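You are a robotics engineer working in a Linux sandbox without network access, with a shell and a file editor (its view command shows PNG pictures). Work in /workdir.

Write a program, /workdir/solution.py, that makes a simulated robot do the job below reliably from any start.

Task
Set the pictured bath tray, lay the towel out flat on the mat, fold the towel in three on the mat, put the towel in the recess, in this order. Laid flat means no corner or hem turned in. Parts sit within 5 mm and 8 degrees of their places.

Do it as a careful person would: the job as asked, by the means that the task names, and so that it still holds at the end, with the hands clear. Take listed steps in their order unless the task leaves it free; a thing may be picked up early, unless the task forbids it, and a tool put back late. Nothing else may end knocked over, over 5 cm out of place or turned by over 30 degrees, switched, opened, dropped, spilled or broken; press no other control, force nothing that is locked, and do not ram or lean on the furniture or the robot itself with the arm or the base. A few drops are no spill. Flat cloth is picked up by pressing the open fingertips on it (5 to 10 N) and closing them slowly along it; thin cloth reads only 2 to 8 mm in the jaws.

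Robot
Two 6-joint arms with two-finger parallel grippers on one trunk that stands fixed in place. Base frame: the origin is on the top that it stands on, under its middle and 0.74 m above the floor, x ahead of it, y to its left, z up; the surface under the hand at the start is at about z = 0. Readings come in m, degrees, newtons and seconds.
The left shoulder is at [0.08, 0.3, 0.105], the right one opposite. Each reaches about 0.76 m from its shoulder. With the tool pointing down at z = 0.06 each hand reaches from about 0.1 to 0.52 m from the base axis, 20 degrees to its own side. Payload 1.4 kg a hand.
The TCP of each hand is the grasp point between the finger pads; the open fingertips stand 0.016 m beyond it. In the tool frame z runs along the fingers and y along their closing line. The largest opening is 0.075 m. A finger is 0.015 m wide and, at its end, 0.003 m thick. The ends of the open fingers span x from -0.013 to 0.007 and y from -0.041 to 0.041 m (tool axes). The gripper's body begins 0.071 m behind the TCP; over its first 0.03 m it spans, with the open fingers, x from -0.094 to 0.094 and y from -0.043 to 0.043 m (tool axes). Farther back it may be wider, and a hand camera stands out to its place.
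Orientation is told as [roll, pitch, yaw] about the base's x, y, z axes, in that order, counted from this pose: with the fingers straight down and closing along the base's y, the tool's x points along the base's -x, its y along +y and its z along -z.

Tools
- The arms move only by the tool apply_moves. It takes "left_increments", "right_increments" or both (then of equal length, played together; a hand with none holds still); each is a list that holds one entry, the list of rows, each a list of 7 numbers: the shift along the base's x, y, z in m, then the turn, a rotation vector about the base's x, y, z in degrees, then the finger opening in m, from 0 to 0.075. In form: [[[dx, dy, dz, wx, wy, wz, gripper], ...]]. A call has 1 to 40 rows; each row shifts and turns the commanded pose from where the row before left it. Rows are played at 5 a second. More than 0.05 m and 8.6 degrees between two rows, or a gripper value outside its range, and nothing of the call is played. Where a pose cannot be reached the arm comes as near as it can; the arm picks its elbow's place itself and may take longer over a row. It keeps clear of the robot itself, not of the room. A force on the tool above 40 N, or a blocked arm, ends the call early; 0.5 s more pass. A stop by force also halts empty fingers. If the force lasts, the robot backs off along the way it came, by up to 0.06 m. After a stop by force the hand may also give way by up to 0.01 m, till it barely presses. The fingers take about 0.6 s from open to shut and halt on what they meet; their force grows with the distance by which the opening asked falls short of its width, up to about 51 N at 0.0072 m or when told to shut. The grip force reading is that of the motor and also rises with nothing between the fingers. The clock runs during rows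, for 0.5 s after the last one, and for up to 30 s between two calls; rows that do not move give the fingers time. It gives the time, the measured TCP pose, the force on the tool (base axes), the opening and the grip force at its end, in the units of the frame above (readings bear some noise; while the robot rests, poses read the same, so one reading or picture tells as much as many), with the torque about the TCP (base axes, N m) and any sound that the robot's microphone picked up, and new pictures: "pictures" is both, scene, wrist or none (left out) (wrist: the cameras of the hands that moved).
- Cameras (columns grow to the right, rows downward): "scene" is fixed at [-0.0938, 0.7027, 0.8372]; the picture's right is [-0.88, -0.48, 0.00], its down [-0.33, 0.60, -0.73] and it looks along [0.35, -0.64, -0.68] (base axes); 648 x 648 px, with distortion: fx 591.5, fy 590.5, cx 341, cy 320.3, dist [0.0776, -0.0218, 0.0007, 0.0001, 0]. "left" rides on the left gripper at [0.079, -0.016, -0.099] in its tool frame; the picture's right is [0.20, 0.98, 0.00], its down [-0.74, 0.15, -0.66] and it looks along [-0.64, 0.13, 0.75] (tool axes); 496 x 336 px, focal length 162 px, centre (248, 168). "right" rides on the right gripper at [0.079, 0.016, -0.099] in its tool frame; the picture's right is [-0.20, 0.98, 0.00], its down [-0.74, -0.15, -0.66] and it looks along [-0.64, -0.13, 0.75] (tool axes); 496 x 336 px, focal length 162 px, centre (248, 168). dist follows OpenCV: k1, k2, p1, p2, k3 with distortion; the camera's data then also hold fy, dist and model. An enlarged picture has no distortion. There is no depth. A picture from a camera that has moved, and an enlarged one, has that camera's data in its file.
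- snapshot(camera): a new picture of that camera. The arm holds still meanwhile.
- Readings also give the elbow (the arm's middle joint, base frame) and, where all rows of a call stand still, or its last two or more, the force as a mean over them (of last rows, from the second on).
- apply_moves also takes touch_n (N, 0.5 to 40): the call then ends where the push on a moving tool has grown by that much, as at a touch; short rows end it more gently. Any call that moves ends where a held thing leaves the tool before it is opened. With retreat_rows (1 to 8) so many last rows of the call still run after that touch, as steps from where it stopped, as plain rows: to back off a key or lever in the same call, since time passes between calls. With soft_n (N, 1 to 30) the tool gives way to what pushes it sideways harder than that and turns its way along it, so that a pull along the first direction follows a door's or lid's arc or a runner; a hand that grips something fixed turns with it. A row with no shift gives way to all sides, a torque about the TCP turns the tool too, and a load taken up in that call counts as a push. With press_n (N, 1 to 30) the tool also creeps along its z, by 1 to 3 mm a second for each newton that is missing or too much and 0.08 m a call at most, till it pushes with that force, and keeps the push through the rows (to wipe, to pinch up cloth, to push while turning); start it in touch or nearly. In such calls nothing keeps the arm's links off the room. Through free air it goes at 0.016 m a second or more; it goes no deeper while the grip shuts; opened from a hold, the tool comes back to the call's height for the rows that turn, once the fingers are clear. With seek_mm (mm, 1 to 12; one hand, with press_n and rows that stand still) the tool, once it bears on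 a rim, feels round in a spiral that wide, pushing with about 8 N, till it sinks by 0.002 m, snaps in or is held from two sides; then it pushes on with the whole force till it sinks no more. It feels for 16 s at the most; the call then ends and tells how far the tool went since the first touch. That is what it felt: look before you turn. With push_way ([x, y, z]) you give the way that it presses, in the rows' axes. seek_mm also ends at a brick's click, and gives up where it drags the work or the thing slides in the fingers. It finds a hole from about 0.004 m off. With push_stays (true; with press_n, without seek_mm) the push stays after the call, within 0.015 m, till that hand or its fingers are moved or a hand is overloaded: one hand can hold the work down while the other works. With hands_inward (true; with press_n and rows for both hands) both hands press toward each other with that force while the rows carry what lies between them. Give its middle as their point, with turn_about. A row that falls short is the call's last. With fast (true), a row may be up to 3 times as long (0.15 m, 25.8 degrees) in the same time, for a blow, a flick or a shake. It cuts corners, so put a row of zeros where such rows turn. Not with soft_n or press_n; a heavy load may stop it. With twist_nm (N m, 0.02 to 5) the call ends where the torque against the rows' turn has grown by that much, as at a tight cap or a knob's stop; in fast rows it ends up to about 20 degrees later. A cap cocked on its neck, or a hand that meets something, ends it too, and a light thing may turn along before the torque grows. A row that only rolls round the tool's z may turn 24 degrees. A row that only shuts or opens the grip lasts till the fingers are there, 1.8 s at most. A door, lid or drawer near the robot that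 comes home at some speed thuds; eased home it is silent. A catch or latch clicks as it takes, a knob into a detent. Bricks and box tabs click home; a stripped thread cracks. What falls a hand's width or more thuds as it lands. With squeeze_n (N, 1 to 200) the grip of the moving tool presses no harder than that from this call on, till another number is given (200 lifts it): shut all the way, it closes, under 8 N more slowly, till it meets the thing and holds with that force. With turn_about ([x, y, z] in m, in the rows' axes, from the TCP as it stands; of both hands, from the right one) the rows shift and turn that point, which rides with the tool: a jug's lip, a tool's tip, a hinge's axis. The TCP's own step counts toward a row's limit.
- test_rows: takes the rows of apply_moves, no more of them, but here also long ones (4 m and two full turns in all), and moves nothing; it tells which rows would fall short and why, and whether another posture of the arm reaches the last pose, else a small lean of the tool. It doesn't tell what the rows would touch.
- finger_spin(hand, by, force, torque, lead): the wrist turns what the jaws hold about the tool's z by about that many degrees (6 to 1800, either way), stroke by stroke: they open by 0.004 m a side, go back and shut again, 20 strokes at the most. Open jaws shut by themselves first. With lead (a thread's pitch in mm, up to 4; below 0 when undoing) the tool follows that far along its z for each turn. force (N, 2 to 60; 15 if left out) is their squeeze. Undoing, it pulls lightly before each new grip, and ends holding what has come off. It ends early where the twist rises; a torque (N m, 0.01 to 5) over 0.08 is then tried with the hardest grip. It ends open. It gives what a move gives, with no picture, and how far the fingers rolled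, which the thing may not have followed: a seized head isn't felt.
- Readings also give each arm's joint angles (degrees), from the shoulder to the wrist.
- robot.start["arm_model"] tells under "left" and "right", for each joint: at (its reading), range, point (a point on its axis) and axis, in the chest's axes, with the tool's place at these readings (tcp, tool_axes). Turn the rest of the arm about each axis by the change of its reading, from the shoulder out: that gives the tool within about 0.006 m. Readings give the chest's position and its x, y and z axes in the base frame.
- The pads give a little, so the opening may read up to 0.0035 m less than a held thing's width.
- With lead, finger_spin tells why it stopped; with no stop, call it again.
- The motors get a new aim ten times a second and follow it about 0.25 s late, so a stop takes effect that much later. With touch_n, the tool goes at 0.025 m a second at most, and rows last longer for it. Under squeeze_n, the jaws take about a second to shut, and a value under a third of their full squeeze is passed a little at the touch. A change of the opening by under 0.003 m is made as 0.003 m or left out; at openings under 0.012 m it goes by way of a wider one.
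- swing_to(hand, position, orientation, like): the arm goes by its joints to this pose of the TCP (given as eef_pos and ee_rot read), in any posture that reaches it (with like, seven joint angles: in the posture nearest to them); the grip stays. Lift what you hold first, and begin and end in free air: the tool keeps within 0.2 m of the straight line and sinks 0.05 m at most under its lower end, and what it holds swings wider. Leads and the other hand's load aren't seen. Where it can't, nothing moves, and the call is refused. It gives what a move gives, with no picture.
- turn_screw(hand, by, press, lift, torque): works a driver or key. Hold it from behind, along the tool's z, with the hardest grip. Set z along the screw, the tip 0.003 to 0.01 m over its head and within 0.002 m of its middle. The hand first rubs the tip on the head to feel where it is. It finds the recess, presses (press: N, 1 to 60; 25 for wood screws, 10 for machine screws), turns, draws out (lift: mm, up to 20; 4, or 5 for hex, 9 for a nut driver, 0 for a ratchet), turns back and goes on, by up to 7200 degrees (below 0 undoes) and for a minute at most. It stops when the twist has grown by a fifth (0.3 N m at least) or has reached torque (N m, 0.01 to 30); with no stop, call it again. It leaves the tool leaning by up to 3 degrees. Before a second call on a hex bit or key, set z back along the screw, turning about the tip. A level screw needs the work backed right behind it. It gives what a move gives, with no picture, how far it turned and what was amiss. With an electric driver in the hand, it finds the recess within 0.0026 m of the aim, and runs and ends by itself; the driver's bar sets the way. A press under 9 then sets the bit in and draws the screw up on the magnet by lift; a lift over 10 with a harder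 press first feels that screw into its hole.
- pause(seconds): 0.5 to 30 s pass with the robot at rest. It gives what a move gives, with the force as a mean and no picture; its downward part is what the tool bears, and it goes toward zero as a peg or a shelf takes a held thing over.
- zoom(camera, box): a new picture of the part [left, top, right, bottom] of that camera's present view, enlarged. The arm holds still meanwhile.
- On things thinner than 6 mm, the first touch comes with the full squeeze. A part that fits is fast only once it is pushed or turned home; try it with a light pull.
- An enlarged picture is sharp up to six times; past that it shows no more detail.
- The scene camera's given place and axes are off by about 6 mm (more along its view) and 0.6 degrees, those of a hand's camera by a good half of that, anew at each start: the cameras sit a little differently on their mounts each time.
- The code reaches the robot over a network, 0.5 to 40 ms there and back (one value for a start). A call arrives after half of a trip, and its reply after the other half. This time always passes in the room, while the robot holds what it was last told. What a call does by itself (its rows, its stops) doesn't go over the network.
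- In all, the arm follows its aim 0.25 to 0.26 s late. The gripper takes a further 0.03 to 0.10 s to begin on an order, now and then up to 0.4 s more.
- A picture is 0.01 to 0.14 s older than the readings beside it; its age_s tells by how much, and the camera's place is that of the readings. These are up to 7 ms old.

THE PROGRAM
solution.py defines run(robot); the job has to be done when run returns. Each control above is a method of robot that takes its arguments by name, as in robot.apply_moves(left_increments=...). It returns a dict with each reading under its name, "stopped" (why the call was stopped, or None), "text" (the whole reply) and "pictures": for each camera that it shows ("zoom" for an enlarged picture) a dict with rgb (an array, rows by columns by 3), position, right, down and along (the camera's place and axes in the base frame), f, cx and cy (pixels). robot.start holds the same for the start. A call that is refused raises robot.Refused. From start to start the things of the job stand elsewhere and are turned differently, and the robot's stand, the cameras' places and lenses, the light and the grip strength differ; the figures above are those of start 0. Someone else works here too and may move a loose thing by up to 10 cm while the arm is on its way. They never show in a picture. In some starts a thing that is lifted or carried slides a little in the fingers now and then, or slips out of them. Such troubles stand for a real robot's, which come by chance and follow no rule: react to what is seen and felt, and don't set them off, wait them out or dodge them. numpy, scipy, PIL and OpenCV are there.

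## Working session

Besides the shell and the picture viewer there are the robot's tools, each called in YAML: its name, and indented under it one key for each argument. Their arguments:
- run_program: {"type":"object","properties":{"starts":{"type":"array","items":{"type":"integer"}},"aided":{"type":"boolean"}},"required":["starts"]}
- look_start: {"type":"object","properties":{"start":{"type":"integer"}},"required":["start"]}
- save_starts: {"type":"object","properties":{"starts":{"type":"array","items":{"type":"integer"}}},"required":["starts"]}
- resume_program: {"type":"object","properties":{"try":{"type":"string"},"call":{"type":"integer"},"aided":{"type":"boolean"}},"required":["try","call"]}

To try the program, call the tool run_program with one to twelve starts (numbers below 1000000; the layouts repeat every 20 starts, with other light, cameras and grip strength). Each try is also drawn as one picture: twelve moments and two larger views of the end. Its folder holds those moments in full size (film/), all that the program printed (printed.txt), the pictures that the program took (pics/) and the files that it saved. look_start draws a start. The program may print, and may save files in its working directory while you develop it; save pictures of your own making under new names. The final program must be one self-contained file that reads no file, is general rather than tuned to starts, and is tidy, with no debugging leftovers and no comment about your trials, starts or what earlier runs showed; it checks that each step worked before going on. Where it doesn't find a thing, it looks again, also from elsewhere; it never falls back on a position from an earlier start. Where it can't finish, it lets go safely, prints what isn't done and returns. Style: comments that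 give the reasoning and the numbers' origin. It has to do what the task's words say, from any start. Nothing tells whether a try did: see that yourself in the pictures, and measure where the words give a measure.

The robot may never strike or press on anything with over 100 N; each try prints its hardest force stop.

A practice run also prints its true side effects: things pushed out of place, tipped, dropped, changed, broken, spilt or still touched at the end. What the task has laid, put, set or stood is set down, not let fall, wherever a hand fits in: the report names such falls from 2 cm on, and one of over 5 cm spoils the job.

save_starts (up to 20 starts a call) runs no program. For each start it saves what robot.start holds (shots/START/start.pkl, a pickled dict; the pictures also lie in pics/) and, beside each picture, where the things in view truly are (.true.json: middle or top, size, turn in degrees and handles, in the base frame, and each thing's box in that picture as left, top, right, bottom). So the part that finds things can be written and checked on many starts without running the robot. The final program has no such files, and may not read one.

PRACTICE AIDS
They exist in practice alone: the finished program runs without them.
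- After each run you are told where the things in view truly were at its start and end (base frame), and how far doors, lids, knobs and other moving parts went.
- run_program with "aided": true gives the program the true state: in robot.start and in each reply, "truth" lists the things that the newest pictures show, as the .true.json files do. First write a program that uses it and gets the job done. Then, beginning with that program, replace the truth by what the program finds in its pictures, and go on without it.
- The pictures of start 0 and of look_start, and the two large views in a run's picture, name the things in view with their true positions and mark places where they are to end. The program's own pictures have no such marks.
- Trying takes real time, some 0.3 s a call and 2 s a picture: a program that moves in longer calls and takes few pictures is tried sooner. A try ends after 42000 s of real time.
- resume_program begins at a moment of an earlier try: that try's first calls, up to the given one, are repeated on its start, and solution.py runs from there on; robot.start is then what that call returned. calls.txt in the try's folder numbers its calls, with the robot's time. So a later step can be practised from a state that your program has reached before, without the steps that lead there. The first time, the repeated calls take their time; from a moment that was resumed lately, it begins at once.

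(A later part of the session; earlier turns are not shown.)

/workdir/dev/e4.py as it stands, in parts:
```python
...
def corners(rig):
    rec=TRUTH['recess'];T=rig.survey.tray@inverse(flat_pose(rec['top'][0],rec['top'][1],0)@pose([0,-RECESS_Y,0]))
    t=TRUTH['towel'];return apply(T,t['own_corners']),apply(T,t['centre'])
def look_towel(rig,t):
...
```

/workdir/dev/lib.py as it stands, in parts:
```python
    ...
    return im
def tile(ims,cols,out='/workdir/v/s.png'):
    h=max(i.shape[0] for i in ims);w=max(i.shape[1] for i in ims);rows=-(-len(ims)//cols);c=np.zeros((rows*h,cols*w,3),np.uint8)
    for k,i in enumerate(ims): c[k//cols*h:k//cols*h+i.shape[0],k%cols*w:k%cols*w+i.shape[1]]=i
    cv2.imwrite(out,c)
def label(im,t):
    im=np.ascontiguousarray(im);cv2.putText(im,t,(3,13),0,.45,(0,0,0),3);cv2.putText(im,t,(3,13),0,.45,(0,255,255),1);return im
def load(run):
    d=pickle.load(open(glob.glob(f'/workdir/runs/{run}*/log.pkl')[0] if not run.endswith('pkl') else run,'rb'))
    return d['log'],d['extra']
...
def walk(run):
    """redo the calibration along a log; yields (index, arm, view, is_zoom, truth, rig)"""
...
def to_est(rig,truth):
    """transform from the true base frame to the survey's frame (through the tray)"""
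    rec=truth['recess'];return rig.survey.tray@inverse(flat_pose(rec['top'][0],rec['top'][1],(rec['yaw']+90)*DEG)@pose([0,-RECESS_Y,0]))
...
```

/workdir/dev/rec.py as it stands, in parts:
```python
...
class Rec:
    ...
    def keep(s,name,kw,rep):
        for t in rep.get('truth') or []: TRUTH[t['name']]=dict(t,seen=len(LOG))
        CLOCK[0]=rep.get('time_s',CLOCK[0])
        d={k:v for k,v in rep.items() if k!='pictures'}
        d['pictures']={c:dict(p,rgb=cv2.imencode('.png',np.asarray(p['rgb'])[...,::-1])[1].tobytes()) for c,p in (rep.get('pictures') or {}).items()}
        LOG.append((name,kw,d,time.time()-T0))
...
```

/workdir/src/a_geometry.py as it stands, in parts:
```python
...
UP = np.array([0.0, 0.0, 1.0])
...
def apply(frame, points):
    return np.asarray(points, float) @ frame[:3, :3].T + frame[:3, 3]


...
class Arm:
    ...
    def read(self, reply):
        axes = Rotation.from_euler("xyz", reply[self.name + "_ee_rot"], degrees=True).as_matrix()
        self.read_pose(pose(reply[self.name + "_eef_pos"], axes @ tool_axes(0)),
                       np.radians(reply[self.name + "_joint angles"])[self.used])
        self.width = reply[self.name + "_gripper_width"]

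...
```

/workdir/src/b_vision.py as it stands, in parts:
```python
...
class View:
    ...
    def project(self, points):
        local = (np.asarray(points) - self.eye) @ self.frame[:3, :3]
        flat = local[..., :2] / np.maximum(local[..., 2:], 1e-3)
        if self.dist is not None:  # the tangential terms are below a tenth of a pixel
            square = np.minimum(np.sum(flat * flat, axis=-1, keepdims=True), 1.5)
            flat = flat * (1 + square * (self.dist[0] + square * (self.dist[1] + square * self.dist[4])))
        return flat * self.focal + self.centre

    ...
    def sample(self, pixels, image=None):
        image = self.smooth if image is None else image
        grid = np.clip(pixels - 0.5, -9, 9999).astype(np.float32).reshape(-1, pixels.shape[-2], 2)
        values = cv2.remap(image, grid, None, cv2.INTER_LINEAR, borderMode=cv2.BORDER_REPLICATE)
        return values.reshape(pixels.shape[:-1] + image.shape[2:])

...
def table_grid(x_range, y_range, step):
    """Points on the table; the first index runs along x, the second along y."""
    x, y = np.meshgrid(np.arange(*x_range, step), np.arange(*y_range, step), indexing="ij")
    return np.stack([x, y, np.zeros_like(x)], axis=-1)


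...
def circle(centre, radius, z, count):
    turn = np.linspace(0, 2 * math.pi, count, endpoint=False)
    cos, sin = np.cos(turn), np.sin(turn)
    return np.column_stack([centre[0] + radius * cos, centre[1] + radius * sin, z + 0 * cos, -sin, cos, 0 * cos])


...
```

run_program:
  starts: [0,1,2,3,4,5,6,7,8,9,10,11]
  aided: true

```text
start 0: the program ran to its end; ended at 97 s after 49 calls; force stops 0; side effects: guest towel is still touched; picture: runs/008_start0/film.png
truly, at the start (base frame, m): bath oil bottle middle [0.486, -0.422, 0.044], turned 71.0 degrees; lotion bottle middle [0.479, -0.539, 0.044], turned 110.0 degrees; mouthwash bottle middle [0.41, -0.431, 0.044], turned 14.0 degrees; cotton bud tub middle [0.387, -0.51, 0.038], turned 107.0 degrees; tub lid middle [0.23, -0.553, 0.009], turned -86.0 degrees; soap dish middle [0.301, -0.441, 0.009], turned -3.0 degrees; soap bar middle [0.212, -0.411, 0.011], turned -128.0 degrees; towel middle [0.372, 0.429, 0.024], its own corners [[0.447, 0.475, 0.004], [0.431, 0.344, 0.003], [0.263, 0.344, 0.003], [0.409, 0.511, 0.007]], 26% lying open; mat top [0.36, 0.085, 0.0], turned -90.0 degrees; recess top [0.355, -0.186, 0.006], turned -90.0 degrees; shampoo miniature middle [0.339, -0.614, 0.039], turned -44.0 degrees; soap carton middle [0.22, -0.684, 0.01], turned -87.0 degrees; comb carton middle [0.284, -0.66, 0.009], turned -84.0 degrees; face wipes pack middle [0.23, -0.8, 0.009], turned -90.0 degrees; toothbrush carton middle [0.402, -0.702, 0.01], turned -75.0 degrees; toothbrush carton middle [0.358, -0.785, 0.01], turned -80.0 degrees
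truly, at the end (base frame, m): mouthwash bottle middle [0.41, -0.431, 0.044], turned 14.0 degrees; cotton bud tub middle [0.387, -0.51, 0.038], turned 107.0 degrees; soap dish middle [0.301, -0.441, 0.009], turned -3.0 degrees; soap bar middle [0.212, -0.411, 0.011], turned -128.0 degrees; towel middle [0.345, 0.105, 0.012], its own corners [[0.265, 0.262, 0.003], [0.463, 0.126, 0.003], [0.293, -0.045, 0.005], [0.216, 0.109, 0.003]], 54% lying open; mat top [0.36, 0.085, 0.0], turned -90.0 degrees; recess top [0.355, -0.186, 0.006], turned -90.0 degrees; bath tray middle [0.355, -0.235, 0.012], turned -90.0 degrees; bath tray leaflet middle [0.635, -0.2, 0.133], turned -90.0 degrees
truly, parts that move: light switch rocker turns from -7 (shut) to 7 (open) degrees: 7 at the start, 7 to 7 on the way, 7 at the end
<run_path>.Trouble: a move was stopped in row 1 (left hand): the arm was blocked (arm near the other arm); the commanded pose is now the measured one

start 1: the program ran to its end; ended at 297 s after 158 calls; force stops 0; side effects: guest towel is still touched; picture: runs/008_start1/film.png
truly, at the start (base frame, m): bath oil bottle middle [0.354, -0.358, 0.044], turned 57.0 degrees; lotion bottle middle [0.591, -0.419, 0.044], turned -64.0 degrees; mouthwash bottle middle [0.384, -0.487, 0.044], turned 164.0 degrees; cotton bud tub middle [0.447, -0.372, 0.038], turned 171.0 degrees; tub lid middle [0.179, -0.414, 0.009], turned -162.0 degrees; soap dish middle [0.271, -0.385, 0.009], turned 175.0 degrees; soap bar middle [0.32, -0.477, 0.011], turned -73.0 degrees; towel middle [0.35, 0.502, 0.019], its own corners [[0.442, 0.561, 0.003], [0.433, 0.423, 0.003], [0.281, 0.374, 0.003], [0.317, 0.636, 0.003]], 36% lying open; recess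 top [0.305, -0.136, 0.006], turned -90.0 degrees; shampoo miniature middle [0.289, -0.564, 0.039], turned -44.0 degrees; comb carton middle [0.234, -0.61, 0.009], turned -84.0 degrees; soap carton middle [0.17, -0.634, 0.01], turned -87.0 degrees; toothbrush carton middle [0.352, -0.652, 0.01], turned -75.0 degrees; face wipes pack middle [0.435, -0.582, 0.009], turned 0.0 degrees; face wipes pack middle [0.18, -0.75, 0.009], turned -90.0 degrees; toothbrush carton middle [0.308, -0.735, 0.01], turned -80.0 degrees
truly, at the end (base frame, m): bath oil bottle middle [0.354, -0.358, 0.044], turned 57.0 degrees; cotton bud tub middle [0.447, -0.372, 0.038], turned 171.0 degrees; soap dish middle [0.271, -0.385, 0.009], turned 175.0 degrees; towel middle [0.36, 0.154, 0.015], its own corners [[0.355, 0.274, 0.021], [0.327, 0.271, 0.064], [0.328, 0.031, 0.013], [0.32, 0.023, 0.013]], 44% lying open; mat top [0.31, 0.135, 0.0], turned -90.0 degrees; recess top [0.305, -0.136, 0.006], turned -90.0 degrees; bath tray middle [0.305, -0.185, 0.012], turned -90.0 degrees; bath tray leaflet middle [0.585, -0.15, 0.133], turned -90.0 degrees
truly, parts that move: light switch rocker turns from -7 (shut) to 7 (open) degrees: 7 at the start, 7 to 7 on the way, 7 at the end
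File "solution.py", line 739, in posture
    raise Trouble("a pose on the way is out of reach")
<run_path>.Trouble: a pose on the way is out of reach

start 2: the program ran to its end; ended at 92 s after 48 calls; force stops 0; side effects: none; picture: runs/008_start2/film.png
truly, at the start (base frame, m): bath oil bottle middle [0.275, -0.555, 0.044], turned -115.0 degrees; lotion bottle middle [0.537, -0.455, 0.044], turned -139.0 degrees; mouthwash bottle middle [0.454, -0.454, 0.044], turned 95.0 degrees; cotton bud tub middle [0.39, -0.412, 0.038], turned -68.0 degrees; tub lid middle [0.064, -0.482, 0.009], turned 164.0 degrees; soap dish middle [0.601, -0.561, 0.009], turned -143.0 degrees; soap bar middle [0.218, -0.467, 0.011], turned -33.0 degrees; towel middle [0.402, 0.363, 0.023], its own corners [[0.483, 0.435, 0.003], [0.475, 0.297, 0.003], [0.342, 0.248, 0.003], [0.415, 0.455, 0.004]], 25% lying open; mat top [0.36, 0.085, 0.0], turned -90.0 degrees; recess top [0.355, -0.186, 0.006], turned -90.0 degrees; shampoo miniature middle [0.339, -0.614, 0.039], turned -44.0 degrees; comb carton middle [0.284, -0.66, 0.009], turned -84.0 degrees; soap carton middle [0.22, -0.684, 0.01], turned -87.0 degrees; bath tray middle [0.355, -0.235, 0.012], turned -90.0 degrees; toothbrush carton middle [0.402, -0.702, 0.01], turned -75.0 degrees; face wipes pack middle [0.485, -0.632, 0.009], turned 0.0 degrees
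truly, at the end (base frame, m): lotion bottle middle [0.537, -0.455, 0.044], turned -139.0 degrees; mouthwash bottle middle [0.454, -0.454, 0.044], turned 95.0 degrees; cotton bud tub middle [0.39, -0.412, 0.038], turned -68.0 degrees; tub lid middle [0.064, -0.482, 0.009], turned 164.0 degrees; soap dish middle [0.601, -0.561, 0.009], turned -143.0 degrees; soap bar middle [0.218, -0.467, 0.011], turned -33.0 degrees; towel middle [0.338, 0.089, 0.015], its own corners [[0.342, 0.256, 0.034], [0.427, 0.014, 0.003], [0.387, -0.063, 0.015], [0.303, 0.196, 0.008]], 42% lying open; mat top [0.36, 0.085, 0.0], turned -90.0 degrees; recess top [0.355, -0.186, 0.006], turned -90.0 degrees; bath tray middle [0.355, -0.235, 0.012], turned -90.0 degrees; bath tray leaflet middle [0.635, -0.2, 0.133], turned -90.0 degrees
truly, parts that move: light switch rocker turns from -7 (shut) to 7 (open) degrees: 7 at the start, 7 to 7 on the way, 7 at the end
<run_path>.Trouble: a move was stopped in row 1 (left hand): the arm was blocked (arm near the other arm); the commanded pose is now the measured one

start 3: the program ran to its end; ended at 169 s after 88 calls; force stops 0; side effects: none; picture: runs/008_start3/film.png
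truly, at the start (base frame, m): bath oil bottle middle [0.49, -0.45, 0.044], turned -169.0 degrees; lotion bottle middle [0.627, -0.465, 0.044], turned -156.0 degrees; mouthwash bottle middle [0.116, -0.522, 0.044], turned -79.0 degrees; cotton bud tub middle [0.194, -0.531, 0.038], turned 162.0 degrees; tub lid middle [0.394, -0.462, 0.009], turned 99.0 degrees; soap dish middle [0.308, -0.427, 0.009], turned -6.0 degrees; soap bar middle [0.208, -0.444, 0.011], turned 166.0 degrees; towel middle [0.345, 0.466, 0.018], its own corners [[0.457, 0.513, 0.003], [0.428, 0.39, 0.003], [0.256, 0.335, 0.003], [0.328, 0.598, 0.003]], 40% lying open; mat top [0.36, 0.085, 0.0], turned -90.0 degrees; recess top [0.355, -0.186, 0.006], turned -90.0 degrees; shampoo miniature middle [0.339, -0.614, 0.039], turned -44.0 degrees; comb carton middle [0.284, -0.66, 0.009], turned -84.0 degrees; soap carton middle [0.22, -0.684, 0.01], turned -87.0 degrees; bath tray middle [0.355, -0.235, 0.012], turned -90.0 degrees; toothbrush carton middle [0.402, -0.702, 0.01], turned -75.0 degrees; face wipes pack middle [0.485, -0.632, 0.009], turned 0.0 degrees
truly, at the end (base frame, m): bath oil bottle middle [0.49, -0.45, 0.044], turned -169.0 degrees; lotion bottle middle [0.627, -0.465, 0.044], turned -156.0 degrees; mouthwash bottle middle [0.116, -0.522, 0.044], turned -79.0 degrees; cotton bud tub middle [0.194, -0.531, 0.038], turned 162.0 degrees; tub lid middle [0.394, -0.462, 0.009], turned 99.0 degrees; soap dish middle [0.308, -0.427, 0.009], turned -6.0 degrees; towel middle [0.372, 0.0, 0.014], its own corners [[0.344, 0.079, 0.003], [0.466, -0.084, 0.003], [0.199, -0.038, 0.023], [0.459, -0.066, 0.003]], 36% lying open; mat top [0.36, 0.085, 0.0], turned -90.0 degrees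; recess top [0.355, -0.186, 0.006], turned -90.0 degrees; bath tray leaflet middle [0.635, -0.2, 0.133], turned -90.0 degrees; bath tray middle [0.355, -0.235, 0.012], turned -90.0 degrees; light switch rocker middle [0.735, 0.2, 0.403], turned to 7.0 degrees (shut -7.0, open 7.0)
truly, parts that move: light switch rocker turns from -7 (shut) to 7 (open) degrees: 7 at the start, 7 to 7 on the way, 7 at the end
<run_path>.Trouble: a move was stopped in row 2 (left hand): the arm was blocked (arm near the other arm); the commanded pose is now the measured one

start 4: the program ran to its end; ended at 300 s after 164 calls; force stops 0; side effects: none; picture: runs/008_start4/film.png
truly, at the start (base frame, m): bath oil bottle middle [0.265, -0.532, 0.044], turned 68.0 degrees; lotion bottle middle [0.465, -0.569, 0.044], turned 18.0 degrees; mouthwash bottle middle [0.61, -0.457, 0.044], turned 179.0 degrees; cotton bud tub middle [0.494, -0.483, 0.038], turned -7.0 degrees; tub lid middle [0.342, -0.533, 0.009], turned 148.0 degrees; soap dish middle [0.34, -0.425, 0.009], turned 19.0 degrees; soap bar middle [0.24, -0.448, 0.011], turned 133.0 degrees; towel middle [0.426, 0.434, 0.016], its own corners [[0.538, 0.444, 0.003], [0.481, 0.326, 0.003], [0.316, 0.347, 0.003], [0.408, 0.581, 0.003]], 42% lying open; mat top [0.36, 0.085, 0.0], turned -90.0 degrees; recess top [0.355, -0.186, 0.006], turned -90.0 degrees; shampoo miniature middle [0.339, -0.614, 0.039], turned -44.0 degrees; comb carton middle [0.284, -0.66, 0.009], turned -84.0 degrees; soap carton middle [0.22, -0.684, 0.01], turned -87.0 degrees; bath tray middle [0.355, -0.235, 0.012], turned -90.0 degrees; toothbrush carton middle [0.402, -0.702, 0.01], turned -75.0 degrees; face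 wipes pack middle [0.485, -0.632, 0.009], turned 0.0 degrees
truly, at the end (base frame, m): bath oil bottle middle [0.265, -0.532, 0.044], turned 68.0 degrees; lotion bottle middle [0.465, -0.569, 0.044], turned 18.0 degrees; mouthwash bottle middle [0.61, -0.457, 0.044], turned 179.0 degrees; cotton bud tub middle [0.494, -0.483, 0.038], turned -7.0 degrees; tub lid middle [0.342, -0.533, 0.009], turned 148.0 degrees; soap dish middle [0.34, -0.425, 0.009], turned 19.0 degrees; soap bar middle [0.24, -0.448, 0.011], turned 133.0 degrees; towel middle [0.368, -0.202, 0.02], its own corners [[0.521, -0.203, 0.026], [0.476, -0.125, 0.009], [0.194, -0.149, 0.009], [0.341, -0.135, 0.01]], 44% lying open; mat top [0.36, 0.085, 0.0], turned -90.0 degrees; recess top [0.355, -0.186, 0.006], turned -90.0 degrees; bath tray middle [0.355, -0.235, 0.012], turned -90.0 degrees; bath tray leaflet middle [0.635, -0.2, 0.133], turned -90.0 degrees; shampoo miniature middle [0.339, -0.614, 0.039], turned -44.0 degrees; light switch rocker middle [0.735, 0.2, 0.403], turned to 7.0 degrees (shut -7.0, open 7.0); comb carton middle [0.284, -0.66, 0.009], turned -84.0 degrees; face wipes pack middle [0.485, -0.632, 0.009], turned 0.0 degrees
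truly, parts that move: light switch rocker turns from -7 (shut) to 7 (open) degrees: 7 at the start, 7 to 7 on the way, 7 at the end

start 5: the program ran to its end; ended at 94 s after 45 calls; force stops 0; side effects: none; picture: runs/008_start5/film.png
truly, at the start (base frame, m): bath oil bottle middle [0.273, -0.487, 0.044], turned 130.0 degrees; lotion bottle middle [0.5, -0.556, 0.044], turned 78.0 degrees; mouthwash bottle middle [0.329, -0.446, 0.044], turned 24.0 degrees; cotton bud tub middle [0.297, -0.554, 0.038], turned 79.0 degrees; tub lid middle [0.166, -0.52, 0.009], turned 162.0 degrees; soap dish middle [0.422, -0.479, 0.009], turned 112.0 degrees; soap bar middle [0.24, -0.41, 0.011], turned 92.0 degrees; towel middle [0.473, 0.364, 0.024], its own corners [[0.559, 0.435, 0.003], [0.565, 0.324, 0.003], [0.464, 0.245, 0.01], [0.448, 0.457, 0.003]], 26% lying open; mat top [0.36, 0.085, 0.0], turned -90.0 degrees; recess top [0.355, -0.186, 0.006], turned -90.0 degrees; soap carton middle [0.22, -0.684, 0.01], turned -87.0 degrees; comb carton middle [0.284, -0.66, 0.009], turned -84.0 degrees; shampoo miniature middle [0.339, -0.614, 0.039], turned -44.0 degrees; face wipes pack middle [0.23, -0.8, 0.009], turned -90.0 degrees; toothbrush carton middle [0.402, -0.702, 0.01], turned -75.0 degrees; toothbrush carton middle [0.358, -0.785, 0.01], turned -80.0 degrees
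truly, at the end (base frame, m): bath oil bottle middle [0.273, -0.487, 0.044], turned 130.0 degrees; lotion bottle middle [0.5, -0.556, 0.044], turned 78.0 degrees; mouthwash bottle middle [0.329, -0.446, 0.044], turned 24.0 degrees; cotton bud tub middle [0.297, -0.554, 0.038], turned 79.0 degrees; tub lid middle [0.166, -0.52, 0.009], turned 162.0 degrees; soap dish middle [0.422, -0.479, 0.009], turned 112.0 degrees; soap bar middle [0.24, -0.41, 0.011], turned 92.0 degrees; towel middle [0.356, 0.093, 0.014], its own corners [[0.477, 0.215, 0.022], [0.422, 0.015, 0.003], [0.307, -0.049, 0.011], [0.391, 0.21, 0.01]], 40% lying open; mat top [0.36, 0.085, 0.0], turned -90.0 degrees; recess top [0.355, -0.186, 0.006], turned -90.0 degrees; bath tray middle [0.355, -0.235, 0.012], turned -90.0 degrees; bath tray leaflet middle [0.635, -0.2, 0.133], turned -90.0 degrees; shampoo miniature middle [0.339, -0.614, 0.039], turned -44.0 degrees; comb carton middle [0.284, -0.66, 0.009], turned -84.0 degrees; face wipes pack middle [0.485, -0.632, 0.009], turned 0.0 degrees; soap carton middle [0.22, -0.684, 0.01], turned -87.0 degrees
truly, parts that move: light switch rocker turns from -7 (shut) to 7 (open) degrees: 7 at the start, 7 to 7 on the way, 7 at the end
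 File "solution.py", line 892, in travel
    raise Trouble(f"the {arm.name} arm has no clear way")
<run_path>.Trouble: the right arm has no clear way

start 6: the program ran to its end; ended at 225 s after 137 calls; force stops 0; side effects: guest towel is still touched; picture: runs/008_start6/film.png
truly, at the start (base frame, m): bath oil bottle middle [0.28, -0.549, 0.044], turned -137.0 degrees; lotion bottle middle [0.644, -0.483, 0.044], turned -55.0 degrees; mouthwash bottle middle [0.104, -0.517, 0.044], turned 13.0 degrees; cotton bud tub middle [0.496, -0.438, 0.038], turned -152.0 degrees; tub lid middle [0.362, -0.542, 0.009], turned 125.0 degrees; soap dish middle [0.284, -0.425, 0.009], turned -72.0 degrees; soap bar middle [0.133, -0.581, 0.011], turned -14.0 degrees; towel middle [0.433, 0.442, 0.02], its own corners [[0.53, 0.502, 0.003], [0.497, 0.379, 0.003], [0.433, 0.298, 0.026], [0.422, 0.555, 0.003]], 31% lying open; mat top [0.36, 0.085, 0.0], turned -90.0 degrees; recess top [0.355, -0.186, 0.006], turned -90.0 degrees; shampoo miniature middle [0.339, -0.614, 0.039], turned -44.0 degrees; comb carton middle [0.284, -0.66, 0.009], turned -84.0 degrees; soap carton middle [0.22, -0.684, 0.01], turned -87.0 degrees; toothbrush carton middle [0.402, -0.702, 0.01], turned -75.0 degrees; bath tray middle [0.355, -0.235, 0.012], turned -90.0 degrees; face wipes pack middle [0.485, -0.632, 0.009], turned 0.0 degrees
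truly, at the end (base frame, m): bath oil bottle middle [0.28, -0.549, 0.044], turned -137.0 degrees; lotion bottle middle [0.644, -0.483, 0.044], turned -55.0 degrees; mouthwash bottle middle [0.104, -0.517, 0.044], turned 13.0 degrees; cotton bud tub middle [0.496, -0.438, 0.038], turned -152.0 degrees; tub lid middle [0.362, -0.542, 0.009], turned 125.0 degrees; soap dish middle [0.284, -0.425, 0.009], turned -72.0 degrees; soap bar middle [0.133, -0.581, 0.011], turned -14.0 degrees; towel middle [0.328, 0.02, 0.012], its own corners [[0.5, 0.028, 0.003], [0.408, 0.052, 0.014], [0.137, 0.091, 0.012], [0.406, 0.034, 0.015]], 43% lying open; mat top [0.36, 0.085, 0.0], turned -90.0 degrees; recess top [0.355, -0.186, 0.006], turned -90.0 degrees; bath tray middle [0.355, -0.235, 0.012], turned -90.0 degrees; bath tray leaflet middle [0.635, -0.2, 0.133], turned -90.0 degrees
truly, parts that move: light switch rocker turns from -7 (shut) to 7 (open) degrees: 7 at the start, 7 to 7 on the way, 7 at the end
 File "solution.py", line 1052, in pinch_axes
    raise Trouble(f'no pinch {arm.name} {spot}')
<run_path>.Trouble: no pinch right [0.558 0.036 0.   ]

start 7: the program ran to its end; ended at 183 s after 105 calls; force stops 0; side effects: none; picture: runs/008_start7/film.png
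truly, at the start (base frame, m): bath oil bottle middle [0.614, -0.495, 0.044], turned -116.0 degrees; lotion bottle middle [0.507, -0.466, 0.044], turned -119.0 degrees; mouthwash bottle middle [0.435, -0.552, 0.044], turned -141.0 degrees; cotton bud tub middle [0.443, -0.446, 0.038], turned 39.0 degrees; tub lid middle [0.193, -0.412, 0.009], turned 137.0 degrees; soap dish middle [0.333, -0.47, 0.009], turned -20.0 degrees; soap bar middle [0.054, -0.497, 0.011], turned 79.0 degrees; towel middle [0.396, 0.475, 0.018], its own corners [[0.495, 0.538, 0.003], [0.487, 0.408, 0.003], [0.322, 0.353, 0.003], [0.339, 0.603, 0.003]], 39% lying open; mat top [0.36, 0.085, 0.0], turned -90.0 degrees; recess top [0.355, -0.186, 0.006], turned -90.0 degrees; shampoo miniature middle [0.339, -0.614, 0.039], turned -44.0 degrees; comb carton middle [0.284, -0.66, 0.009], turned -84.0 degrees; soap carton middle [0.22, -0.684, 0.01], turned -87.0 degrees; bath tray middle [0.355, -0.235, 0.012], turned -90.0 degrees; toothbrush carton middle [0.402, -0.702, 0.01], turned -75.0 degrees; face wipes pack middle [0.485, -0.632, 0.009], turned 0.0 degrees
truly, at the end (base frame, m): bath oil bottle middle [0.614, -0.495, 0.044], turned -116.0 degrees; lotion bottle middle [0.507, -0.466, 0.044], turned -119.0 degrees; mouthwash bottle middle [0.435, -0.552, 0.044], turned -141.0 degrees; cotton bud tub middle [0.443, -0.446, 0.038], turned 39.0 degrees; tub lid middle [0.193, -0.412, 0.009], turned 137.0 degrees; soap dish middle [0.333, -0.47, 0.009], turned -20.0 degrees; soap bar middle [0.054, -0.497, 0.011], turned 79.0 degrees; towel middle [0.37, -0.004, 0.015], its own corners [[0.403, 0.052, 0.003], [0.46, -0.046, 0.036], [0.176, -0.037, 0.005], [0.459, -0.061, 0.021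]], 31% lying open; mat top [0.36, 0.085, 0.0], turned -90.0 degrees; recess top [0.355, -0.186, 0.006], turned -90.0 degrees; bath tray middle [0.355, -0.235, 0.012], turned -90.0 degrees; bath tray leaflet middle [0.635, -0.2, 0.133], turned -90.0 degrees; shampoo miniature middle [0.339, -0.614, 0.039], turned -44.0 degrees
truly, parts that move: light switch rocker turns from -7 (shut) to 7 (open) degrees: 7 at the start, 7 to 7 on the way, 7 at the end
File "solution.py", line 739, in posture
    raise Trouble("a pose on the way is out of reach")
<run_path>.Trouble: a pose on the way is out of reach

start 8: the program ran to its end; ended at 33 s after 17 calls; force stops 0; side effects: none; picture: runs/008_start8/film.png
truly, at the start (base frame, m): bath oil bottle middle [0.193, -0.521, 0.044], turned -51.0 degrees; lotion bottle middle [0.48, -0.536, 0.044], turned 116.0 degrees; mouthwash bottle middle [0.284, -0.456, 0.044], turned -152.0 degrees; cotton bud tub middle [0.57, -0.47, 0.038], turned -131.0 degrees; tub lid middle [0.38, -0.482, 0.009], turned -2.0 degrees; soap dish middle [0.425, -0.414, 0.009], turned 179.0 degrees; soap bar middle [0.224, -0.44, 0.011], turned -103.0 degrees; towel middle [0.403, 0.432, 0.018], its own corners [[0.505, 0.491, 0.003], [0.483, 0.357, 0.003], [0.325, 0.304, 0.003], [0.373, 0.562, 0.004]], 36% lying open; mat top [0.36, 0.085, 0.0], turned -90.0 degrees; recess top [0.355, -0.186, 0.006], turned -90.0 degrees; shampoo miniature middle [0.339, -0.614, 0.039], turned -44.0 degrees; comb carton middle [0.284, -0.66, 0.009], turned -84.0 degrees; soap carton middle [0.22, -0.684, 0.01], turned -87.0 degrees; bath tray middle [0.355, -0.235, 0.012], turned -90.0 degrees; toothbrush carton middle [0.402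, -0.702, 0.01], turned -75.0 degrees; face wipes pack middle [0.485, -0.632, 0.009], turned 0.0 degrees
truly, at the end (base frame, m): bath oil bottle middle [0.193, -0.521, 0.044], turned -51.0 degrees; lotion bottle middle [0.48, -0.536, 0.044], turned 116.0 degrees; mouthwash bottle middle [0.284, -0.456, 0.044], turned -152.0 degrees; cotton bud tub middle [0.57, -0.47, 0.038], turned -131.0 degrees; tub lid middle [0.38, -0.482, 0.009], turned -2.0 degrees; soap dish middle [0.425, -0.414, 0.009], turned 179.0 degrees; soap bar middle [0.224, -0.44, 0.011], turned -103.0 degrees; towel middle [0.403, 0.432, 0.018], its own corners [[0.505, 0.491, 0.003], [0.483, 0.357, 0.003], [0.325, 0.304, 0.003], [0.373, 0.562, 0.004]], 36% lying open; mat top [0.36, 0.085, 0.0], turned -90.0 degrees; recess top [0.355, -0.186, 0.006], turned -90.0 degrees; bath tray middle [0.355, -0.235, 0.012], turned -90.0 degrees; light switch rocker middle [0.735, 0.2, 0.403], turned to 7.0 degrees (shut -7.0, open 7.0)
truly, parts that move: light switch rocker turns from -7 (shut) to 7 (open) degrees: 7 at the start, 7 to 7 on the way, 7 at the end
ibrate
    raise Trouble(f"the {arm.name} camera does not recognise tray or mat")
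<run_path>.Trouble: the right camera does not recognise tray or mat

start 9: the program ran to its end; ended at 91 s after 43 calls; force stops 0; side effects: none; picture: runs/008_start9/film.png
truly, at the start (base frame, m): bath oil bottle middle [0.433, -0.308, 0.044], turned -37.0 degrees; lotion bottle middle [0.212, -0.326, 0.044], turned 40.0 degrees; mouthwash bottle middle [0.556, -0.356, 0.044], turned -9.0 degrees; cotton bud tub middle [0.47, -0.418, 0.038], turned 97.0 degrees; tub lid middle [0.27, -0.412, 0.009], turned 128.0 degrees; soap dish middle [0.33, -0.327, 0.009], turned -5.0 degrees; soap bar middle [0.152, -0.485, 0.011], turned -11.0 degrees; towel middle [0.473, 0.549, 0.022], its own corners [[0.579, 0.553, 0.003], [0.5, 0.461, 0.003], [0.394, 0.44, 0.015], [0.516, 0.637, 0.003]], 26% lying open; mat top [0.36, 0.185, 0.0], turned -90.0 degrees; recess top [0.355, -0.086, 0.006], turned -90.0 degrees; shampoo miniature middle [0.339, -0.514, 0.039], turned -44.0 degrees; comb carton middle [0.284, -0.56, 0.009], turned -84.0 degrees; soap carton middle [0.22, -0.584, 0.01], turned -87.0 degrees; toothbrush carton middle [0.402, -0.602, 0.01], turned -75.0 degrees; face wipes pack middle [0.485, -0.532, 0.009], turned 0.0 degrees; toothbrush carton middle [0.358, -0.685, 0.01], turned -80.0 degrees
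truly, at the end (base frame, m): bath oil bottle middle [0.433, -0.308, 0.044], turned -37.0 degrees; lotion bottle middle [0.212, -0.326, 0.044], turned 40.0 degrees; mouthwash bottle middle [0.556, -0.356, 0.044], turned -9.0 degrees; cotton bud tub middle [0.47, -0.418, 0.038], turned 97.0 degrees; tub lid middle [0.27, -0.412, 0.009], turned 128.0 degrees; soap dish middle [0.33, -0.327, 0.009], turned -5.0 degrees; soap bar middle [0.152, -0.485, 0.011], turned -11.0 degrees; towel middle [0.364, 0.191, 0.016], its own corners [[0.39, 0.356, 0.03], [0.442, 0.125, 0.003], [0.312, 0.04, 0.007], [0.358, 0.283, 0.029]], 36% lying open; mat top [0.36, 0.185, 0.0], turned -90.0 degrees; recess top [0.355, -0.086, 0.006], turned -90.0 degrees; bath tray middle [0.355, -0.135, 0.012], turned -90.0 degrees; shampoo miniature middle [0.339, -0.514, 0.039], turned -44.0 degrees; bath tray leaflet middle [0.635, -0.1, 0.133], turned -90.0 degrees; comb carton middle [0.284, -0.56, 0.009], turned -84.0 degrees; soap carton middle [0.22, -0.584, 0.01], turned -87.0 degrees; face wipes pack middle [0.485, -0.532, 0.009], turned 0.0 degrees
truly, parts that move: light switch rocker turns from -7 (shut) to 7 (open) degrees: 7 at the start, 7 to 7 on the way, 7 at the end
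 File "solution.py", line 892, in travel
    raise Trouble(f"the {arm.name} arm has no clear way")
<run_path>.Trouble: the right arm has no clear way

start 10: the program ran to its end; ended at 294 s after 166 calls; force stops 0; side effects: none; picture: runs/008_start10/film.png
truly, at the start (base frame, m): bath oil bottle middle [0.466, -0.536, 0.044], turned -151.0 degrees; lotion bottle middle [0.286, -0.406, 0.044], turned 89.0 degrees; mouthwash bottle middle [0.415, -0.42, 0.044], turned -81.0 degrees; cotton bud tub middle [0.389, -0.515, 0.038], turned -40.0 degrees; tub lid middle [0.303, -0.473, 0.009], turned -128.0 degrees; soap dish middle [0.551, -0.483, 0.009], turned 53.0 degrees; soap bar middle [0.213, -0.479, 0.011], turned -152.0 degrees; towel middle [0.353, 0.34, 0.023], its own corners [[0.427, 0.411, 0.003], [0.426, 0.273, 0.003], [0.291, 0.228, 0.003], [0.326, 0.461, 0.015]], 24% lying open; mat top [0.36, 0.085, 0.0], turned -90.0 degrees; recess top [0.355, -0.186, 0.006], turned -90.0 degrees; shampoo miniature middle [0.339, -0.614, 0.039], turned -44.0 degrees; soap carton middle [0.22, -0.684, 0.01], turned -87.0 degrees; comb carton middle [0.284, -0.66, 0.009], turned -84.0 degrees; face wipes pack middle [0.23, -0.8, 0.009], turned -90.0 degrees; toothbrush carton middle [0.402, -0.702, 0.01], turned -75.0 degrees; bath tray middle [0.355, -0.235, 0.012], turned -90.0 degrees
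truly, at the end (base frame, m): bath oil bottle middle [0.466, -0.536, 0.044], turned -151.0 degrees; lotion bottle middle [0.286, -0.406, 0.044], turned 89.0 degrees; mouthwash bottle middle [0.415, -0.42, 0.044], turned -81.0 degrees; cotton bud tub middle [0.389, -0.515, 0.038], turned -40.0 degrees; tub lid middle [0.303, -0.473, 0.009], turned -128.0 degrees; soap dish middle [0.551, -0.483, 0.009], turned 53.0 degrees; soap bar middle [0.213, -0.479, 0.011], turned -152.0 degrees; towel middle [0.405, 0.129, 0.016], its own corners [[0.385, 0.254, 0.003], [0.525, 0.127, 0.003], [0.48, 0.173, 0.009], [0.361, 0.061, 0.003]], 31% lying open; mat top [0.36, 0.085, 0.0], turned -90.0 degrees; recess top [0.355, -0.186, 0.006], turned -90.0 degrees; bath tray middle [0.355, -0.235, 0.012], turned -90.0 degrees; shampoo miniature middle [0.339, -0.614, 0.039], turned -44.0 degrees; bath tray leaflet middle [0.635, -0.2, 0.133], turned -90.0 degrees; light switch rocker middle [0.735, 0.2, 0.403], turned to 7.0 degrees (shut -7.0, open 7.0); comb carton middle [0.284, -0.66, 0.009], turned -84.0 degrees; face wipes pack middle [0.485, -0.632, 0.009], turned 0.0 degrees
truly, parts that move: light switch rocker turns from -7 (shut) to 7 (open) degrees: 7 at the start, 7 to 7 on the way, 7 at the end

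start 11: the program ran to its end; ended at 116 s after 71 calls; force stops 0; side effects: none; picture: runs/008_start11/film.png
truly, at the start (base frame, m): bath oil bottle middle [0.463, -0.45, 0.044], turned -81.0 degrees; lotion bottle middle [0.648, -0.463, 0.044], turned 20.0 degrees; mouthwash bottle middle [0.342, -0.411, 0.044], turned 135.0 degrees; cotton bud tub middle [0.442, -0.514, 0.038], turned -151.0 degrees; tub lid middle [0.107, -0.478, 0.009], turned -172.0 degrees; soap dish middle [0.215, -0.416, 0.009], turned -163.0 degrees; soap bar middle [0.316, -0.488, 0.011], turned 150.0 degrees; towel middle [0.394, 0.435, 0.017], its own corners [[0.519, 0.463, 0.003], [0.472, 0.355, 0.003], [0.308, 0.306, 0.003], [0.377, 0.567, 0.003]], 39% lying open; mat top [0.36, 0.085, 0.0], turned -90.0 degrees; recess top [0.355, -0.186, 0.006], turned -90.0 degrees; shampoo miniature middle [0.339, -0.614, 0.039], turned -44.0 degrees; comb carton middle [0.284, -0.66, 0.009], turned -84.0 degrees; soap carton middle [0.22, -0.684, 0.01], turned -87.0 degrees; bath tray middle [0.355, -0.235, 0.012], turned -90.0 degrees; toothbrush carton middle [0.402, -0.702, 0.01], turned -75.0 degrees; face wipes pack middle [0.485, -0.632, 0.009], turned 0.0 degrees
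truly, at the end (base frame, m): bath oil bottle middle [0.463, -0.45, 0.044], turned -81.0 degrees; lotion bottle middle [0.648, -0.463, 0.044], turned 20.0 degrees; mouthwash bottle middle [0.342, -0.411, 0.044], turned 135.0 degrees; cotton bud tub middle [0.442, -0.514, 0.038], turned -151.0 degrees; tub lid middle [0.107, -0.478, 0.009], turned -172.0 degrees; soap dish middle [0.215, -0.416, 0.009], turned -163.0 degrees; soap bar middle [0.316, -0.488, 0.011], turned 150.0 degrees; towel middle [0.303, -0.103, 0.014], its own corners [[0.288, 0.093, 0.003], [0.196, -0.048, 0.008], [0.312, -0.283, 0.058], [0.397, -0.073, 0.003]], 73% lying open; mat top [0.36, 0.085, 0.0], turned -90.0 degrees; recess top [0.355, -0.186, 0.006], turned -90.0 degrees; bath tray middle [0.355, -0.235, 0.012], turned -90.0 degrees; shampoo miniature middle [0.339, -0.614, 0.039], turned -44.0 degrees; bath tray leaflet middle [0.635, -0.2, 0.133], turned -90.0 degrees; comb carton middle [0.284, -0.66, 0.009], turned -84.0 degrees; face wipes pack middle [0.485, -0.632, 0.009], turned 0.0 degrees; soap carton middle [0.22, -0.684, 0.01], turned -87.0 degrees
truly, parts that move: light switch rocker turns from -7 (shut) to 7 (open) degrees: 7 at the start, 7 to 7 on the way, 7 at the end
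le "solution.py", line 1052, in pinch_axes
    raise Trouble(f'no pinch {arm.name} {spot}')
<run_path>.Trouble: no pinch right [ 0.299 -0.263  0.   ]
```

```bash
cd /workdir; cat runs/008_start0/notes.txt | cut -c1-210
```

```text
[0 0s] 0 V3 1
[28 51s] TOWEL start True [[0.447, 0.475, 0.004], [0.431, 0.344, 0.003], [0.263, 0.344, 0.003], [0.409, 0.511, 0.007]] 0.26 0.082
[28 51s] pinch {'left': (array([0.278, 0.358, 0.   ]), 128, 0)}
[32 59s] low None l: tip[0.278 0.358 0.011] F[1.9, 1.9, 0.2] w0.034 r: tip[ 0.517 -0.441  0.149] F[-2.8, -0.5, -0.8] w0.0751
[33 61s] pressed None l: tip[0.279 0.358 0.005] F[0.9, 0.6, 7.3] w0.034 r: tip[ 0.518 -0.441  0.149] F[-3.2, -0.9, -1.6] w0.0751
[34 68s] shut None l: tip[0.282 0.353 0.004] F[2.8, 0.2, 7.9] w0.0067 r: tip[ 0.518 -0.441  0.149] F[-2.5, 0.3, -0.8] w0.0751
[35 69s] lifted None l: tip[0.285 0.357 0.041] F[0.6, 0.9, -2.6] w0.0059 r: tip[ 0.518 -0.441  0.149] F[-2.5, 0.4, -1.6] w0.0751
[38 76s] released None l: tip[ 0.3   -0.023  0.008] F[0.9, -0.3, 3.7] w0.034 r: tip[ 0.518 -0.441  0.149] F[-1.6, -0.1, -0.4] w0.0751
[43 86s] TOWEL dragged True [[0.269, 0.265, 0.003], [0.463, 0.126, 0.003], [0.293, -0.045, 0.004], [0.216, 0.109, 0.003]] 0.54 0.051
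[43 86s] exposure 0.35303634 0.23809524 3
[43 86s] pinch {'left': (array([0.234, 0.1  , 0.   ]), 73, 0), 'right': (array([ 0.309, -0.036,  0.   ]), 116, 0)}
[49 97s] Traceback (most recent call last):
  File "solution.py", line 1140, in run
    P=pinch(rig,{a:(C[k]*[1,1,0]+.026*inward(k),heading(inward(k))+90*DEG) for a,k in((L,j),(R,2))},.034);peek(rig,rig.arms)
  File "solution.py", line 1068, in pinch
    rig.slide({a:shifted(T,.011*UP) for a,T in poses.items()});rig.settle({a:shifted(T,.011*UP) for a,T in poses.items()},.002);state(rig,'low')
                                                               ~~~~~~~~~~^^^^^^^^^^^^^^^^^^^^^^^^^^^^^^^^^^^^^^^^^^^^^^^^^^^^^^
  File "solution.py", line 855, in settle
    self.move(paced(off), rest=1)
    ~~~~~~~~~^^^^^^^^^^^^^^^^^^^^
  File "solution.py", line 839, in move
    raise Trouble(f"a move was {stopped}")
<run_path>.Trouble: a move was stopped in row 1 (left hand): the arm was blocked (arm near the other arm); the commanded pose is now the measured one
```

```bash
cd /workdir/dev; cat >> lib.py <<'E'
def ortho(v,xr,yr,step=.002,z=0.0):
    g=table_grid(xr,yr,step)[::-1,::-1]+z*UP;px=v.project(g);im=v.sample(px,v.rgb.astype(np.float32))*((px>0)&(px<v.size)).all(axis=-1)[...,None]
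    return np.ascontiguousarray(im[...,::-1].astype(np.uint8)),lambda p:(int((g[0,0,1]-p[1])/step),int((g[0,0,0]-p[0])/step))
def runs(n): return sorted([os.path.basename(p) for p in glob.glob(f'/workdir/runs/{n}_*')],key=lambda s:int(s.split('start')[1]))
E
sed -i "s#glob.glob(f'/workdir/runs/{run}\*/log.pkl')\[0\]#f'/workdir/runs/{run}/log.pkl'#" lib.py
cat > t4.py <<'E'
from lib import *
rows=[];keep={}
for run in runs('008'):
    notes=open(f'/workdir/runs/{run}/notes.txt').read().split('\n');idx={int(l[1:].split()[0]):l.split('TOWEL')[1].split()[0] for l in notes if 'TOWEL' in l}
    row=[]
    for k,arm,v,z,truth,rig in walk(run):
        if k in idx:
            T=to_est(rig,truth);t=truth['towel'];c=apply(T,t['centre']);C=apply(T,t['own_corners'])
            im,f=ortho(v,(c[0]-.21,c[0]+.21),(c[1]-.21,c[1]+.21),.0015)
            for j,p in enumerate(C): cv2.circle(im,f(p),3,(0,0,255),1);cv2.putText(im,str(j),f(p),0,.45,(0,0,255),1)
            row.append(label(im[:280,:280],f"{run[9:]} {notes[0][7:] if not row else ''} {idx[k]} {t['lies_open']}"));keep[run,idx[k]]=(v,C,t)
    rows+=row+[np.zeros((280,280,3),np.uint8)]*(7-len(row)) if row else []
tile(rows[:42],7,'/workdir/v/s.png');tile(rows[42:],7,'/workdir/v/s2.png')
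E
python3 t4.py
```

```text
(no output)
```

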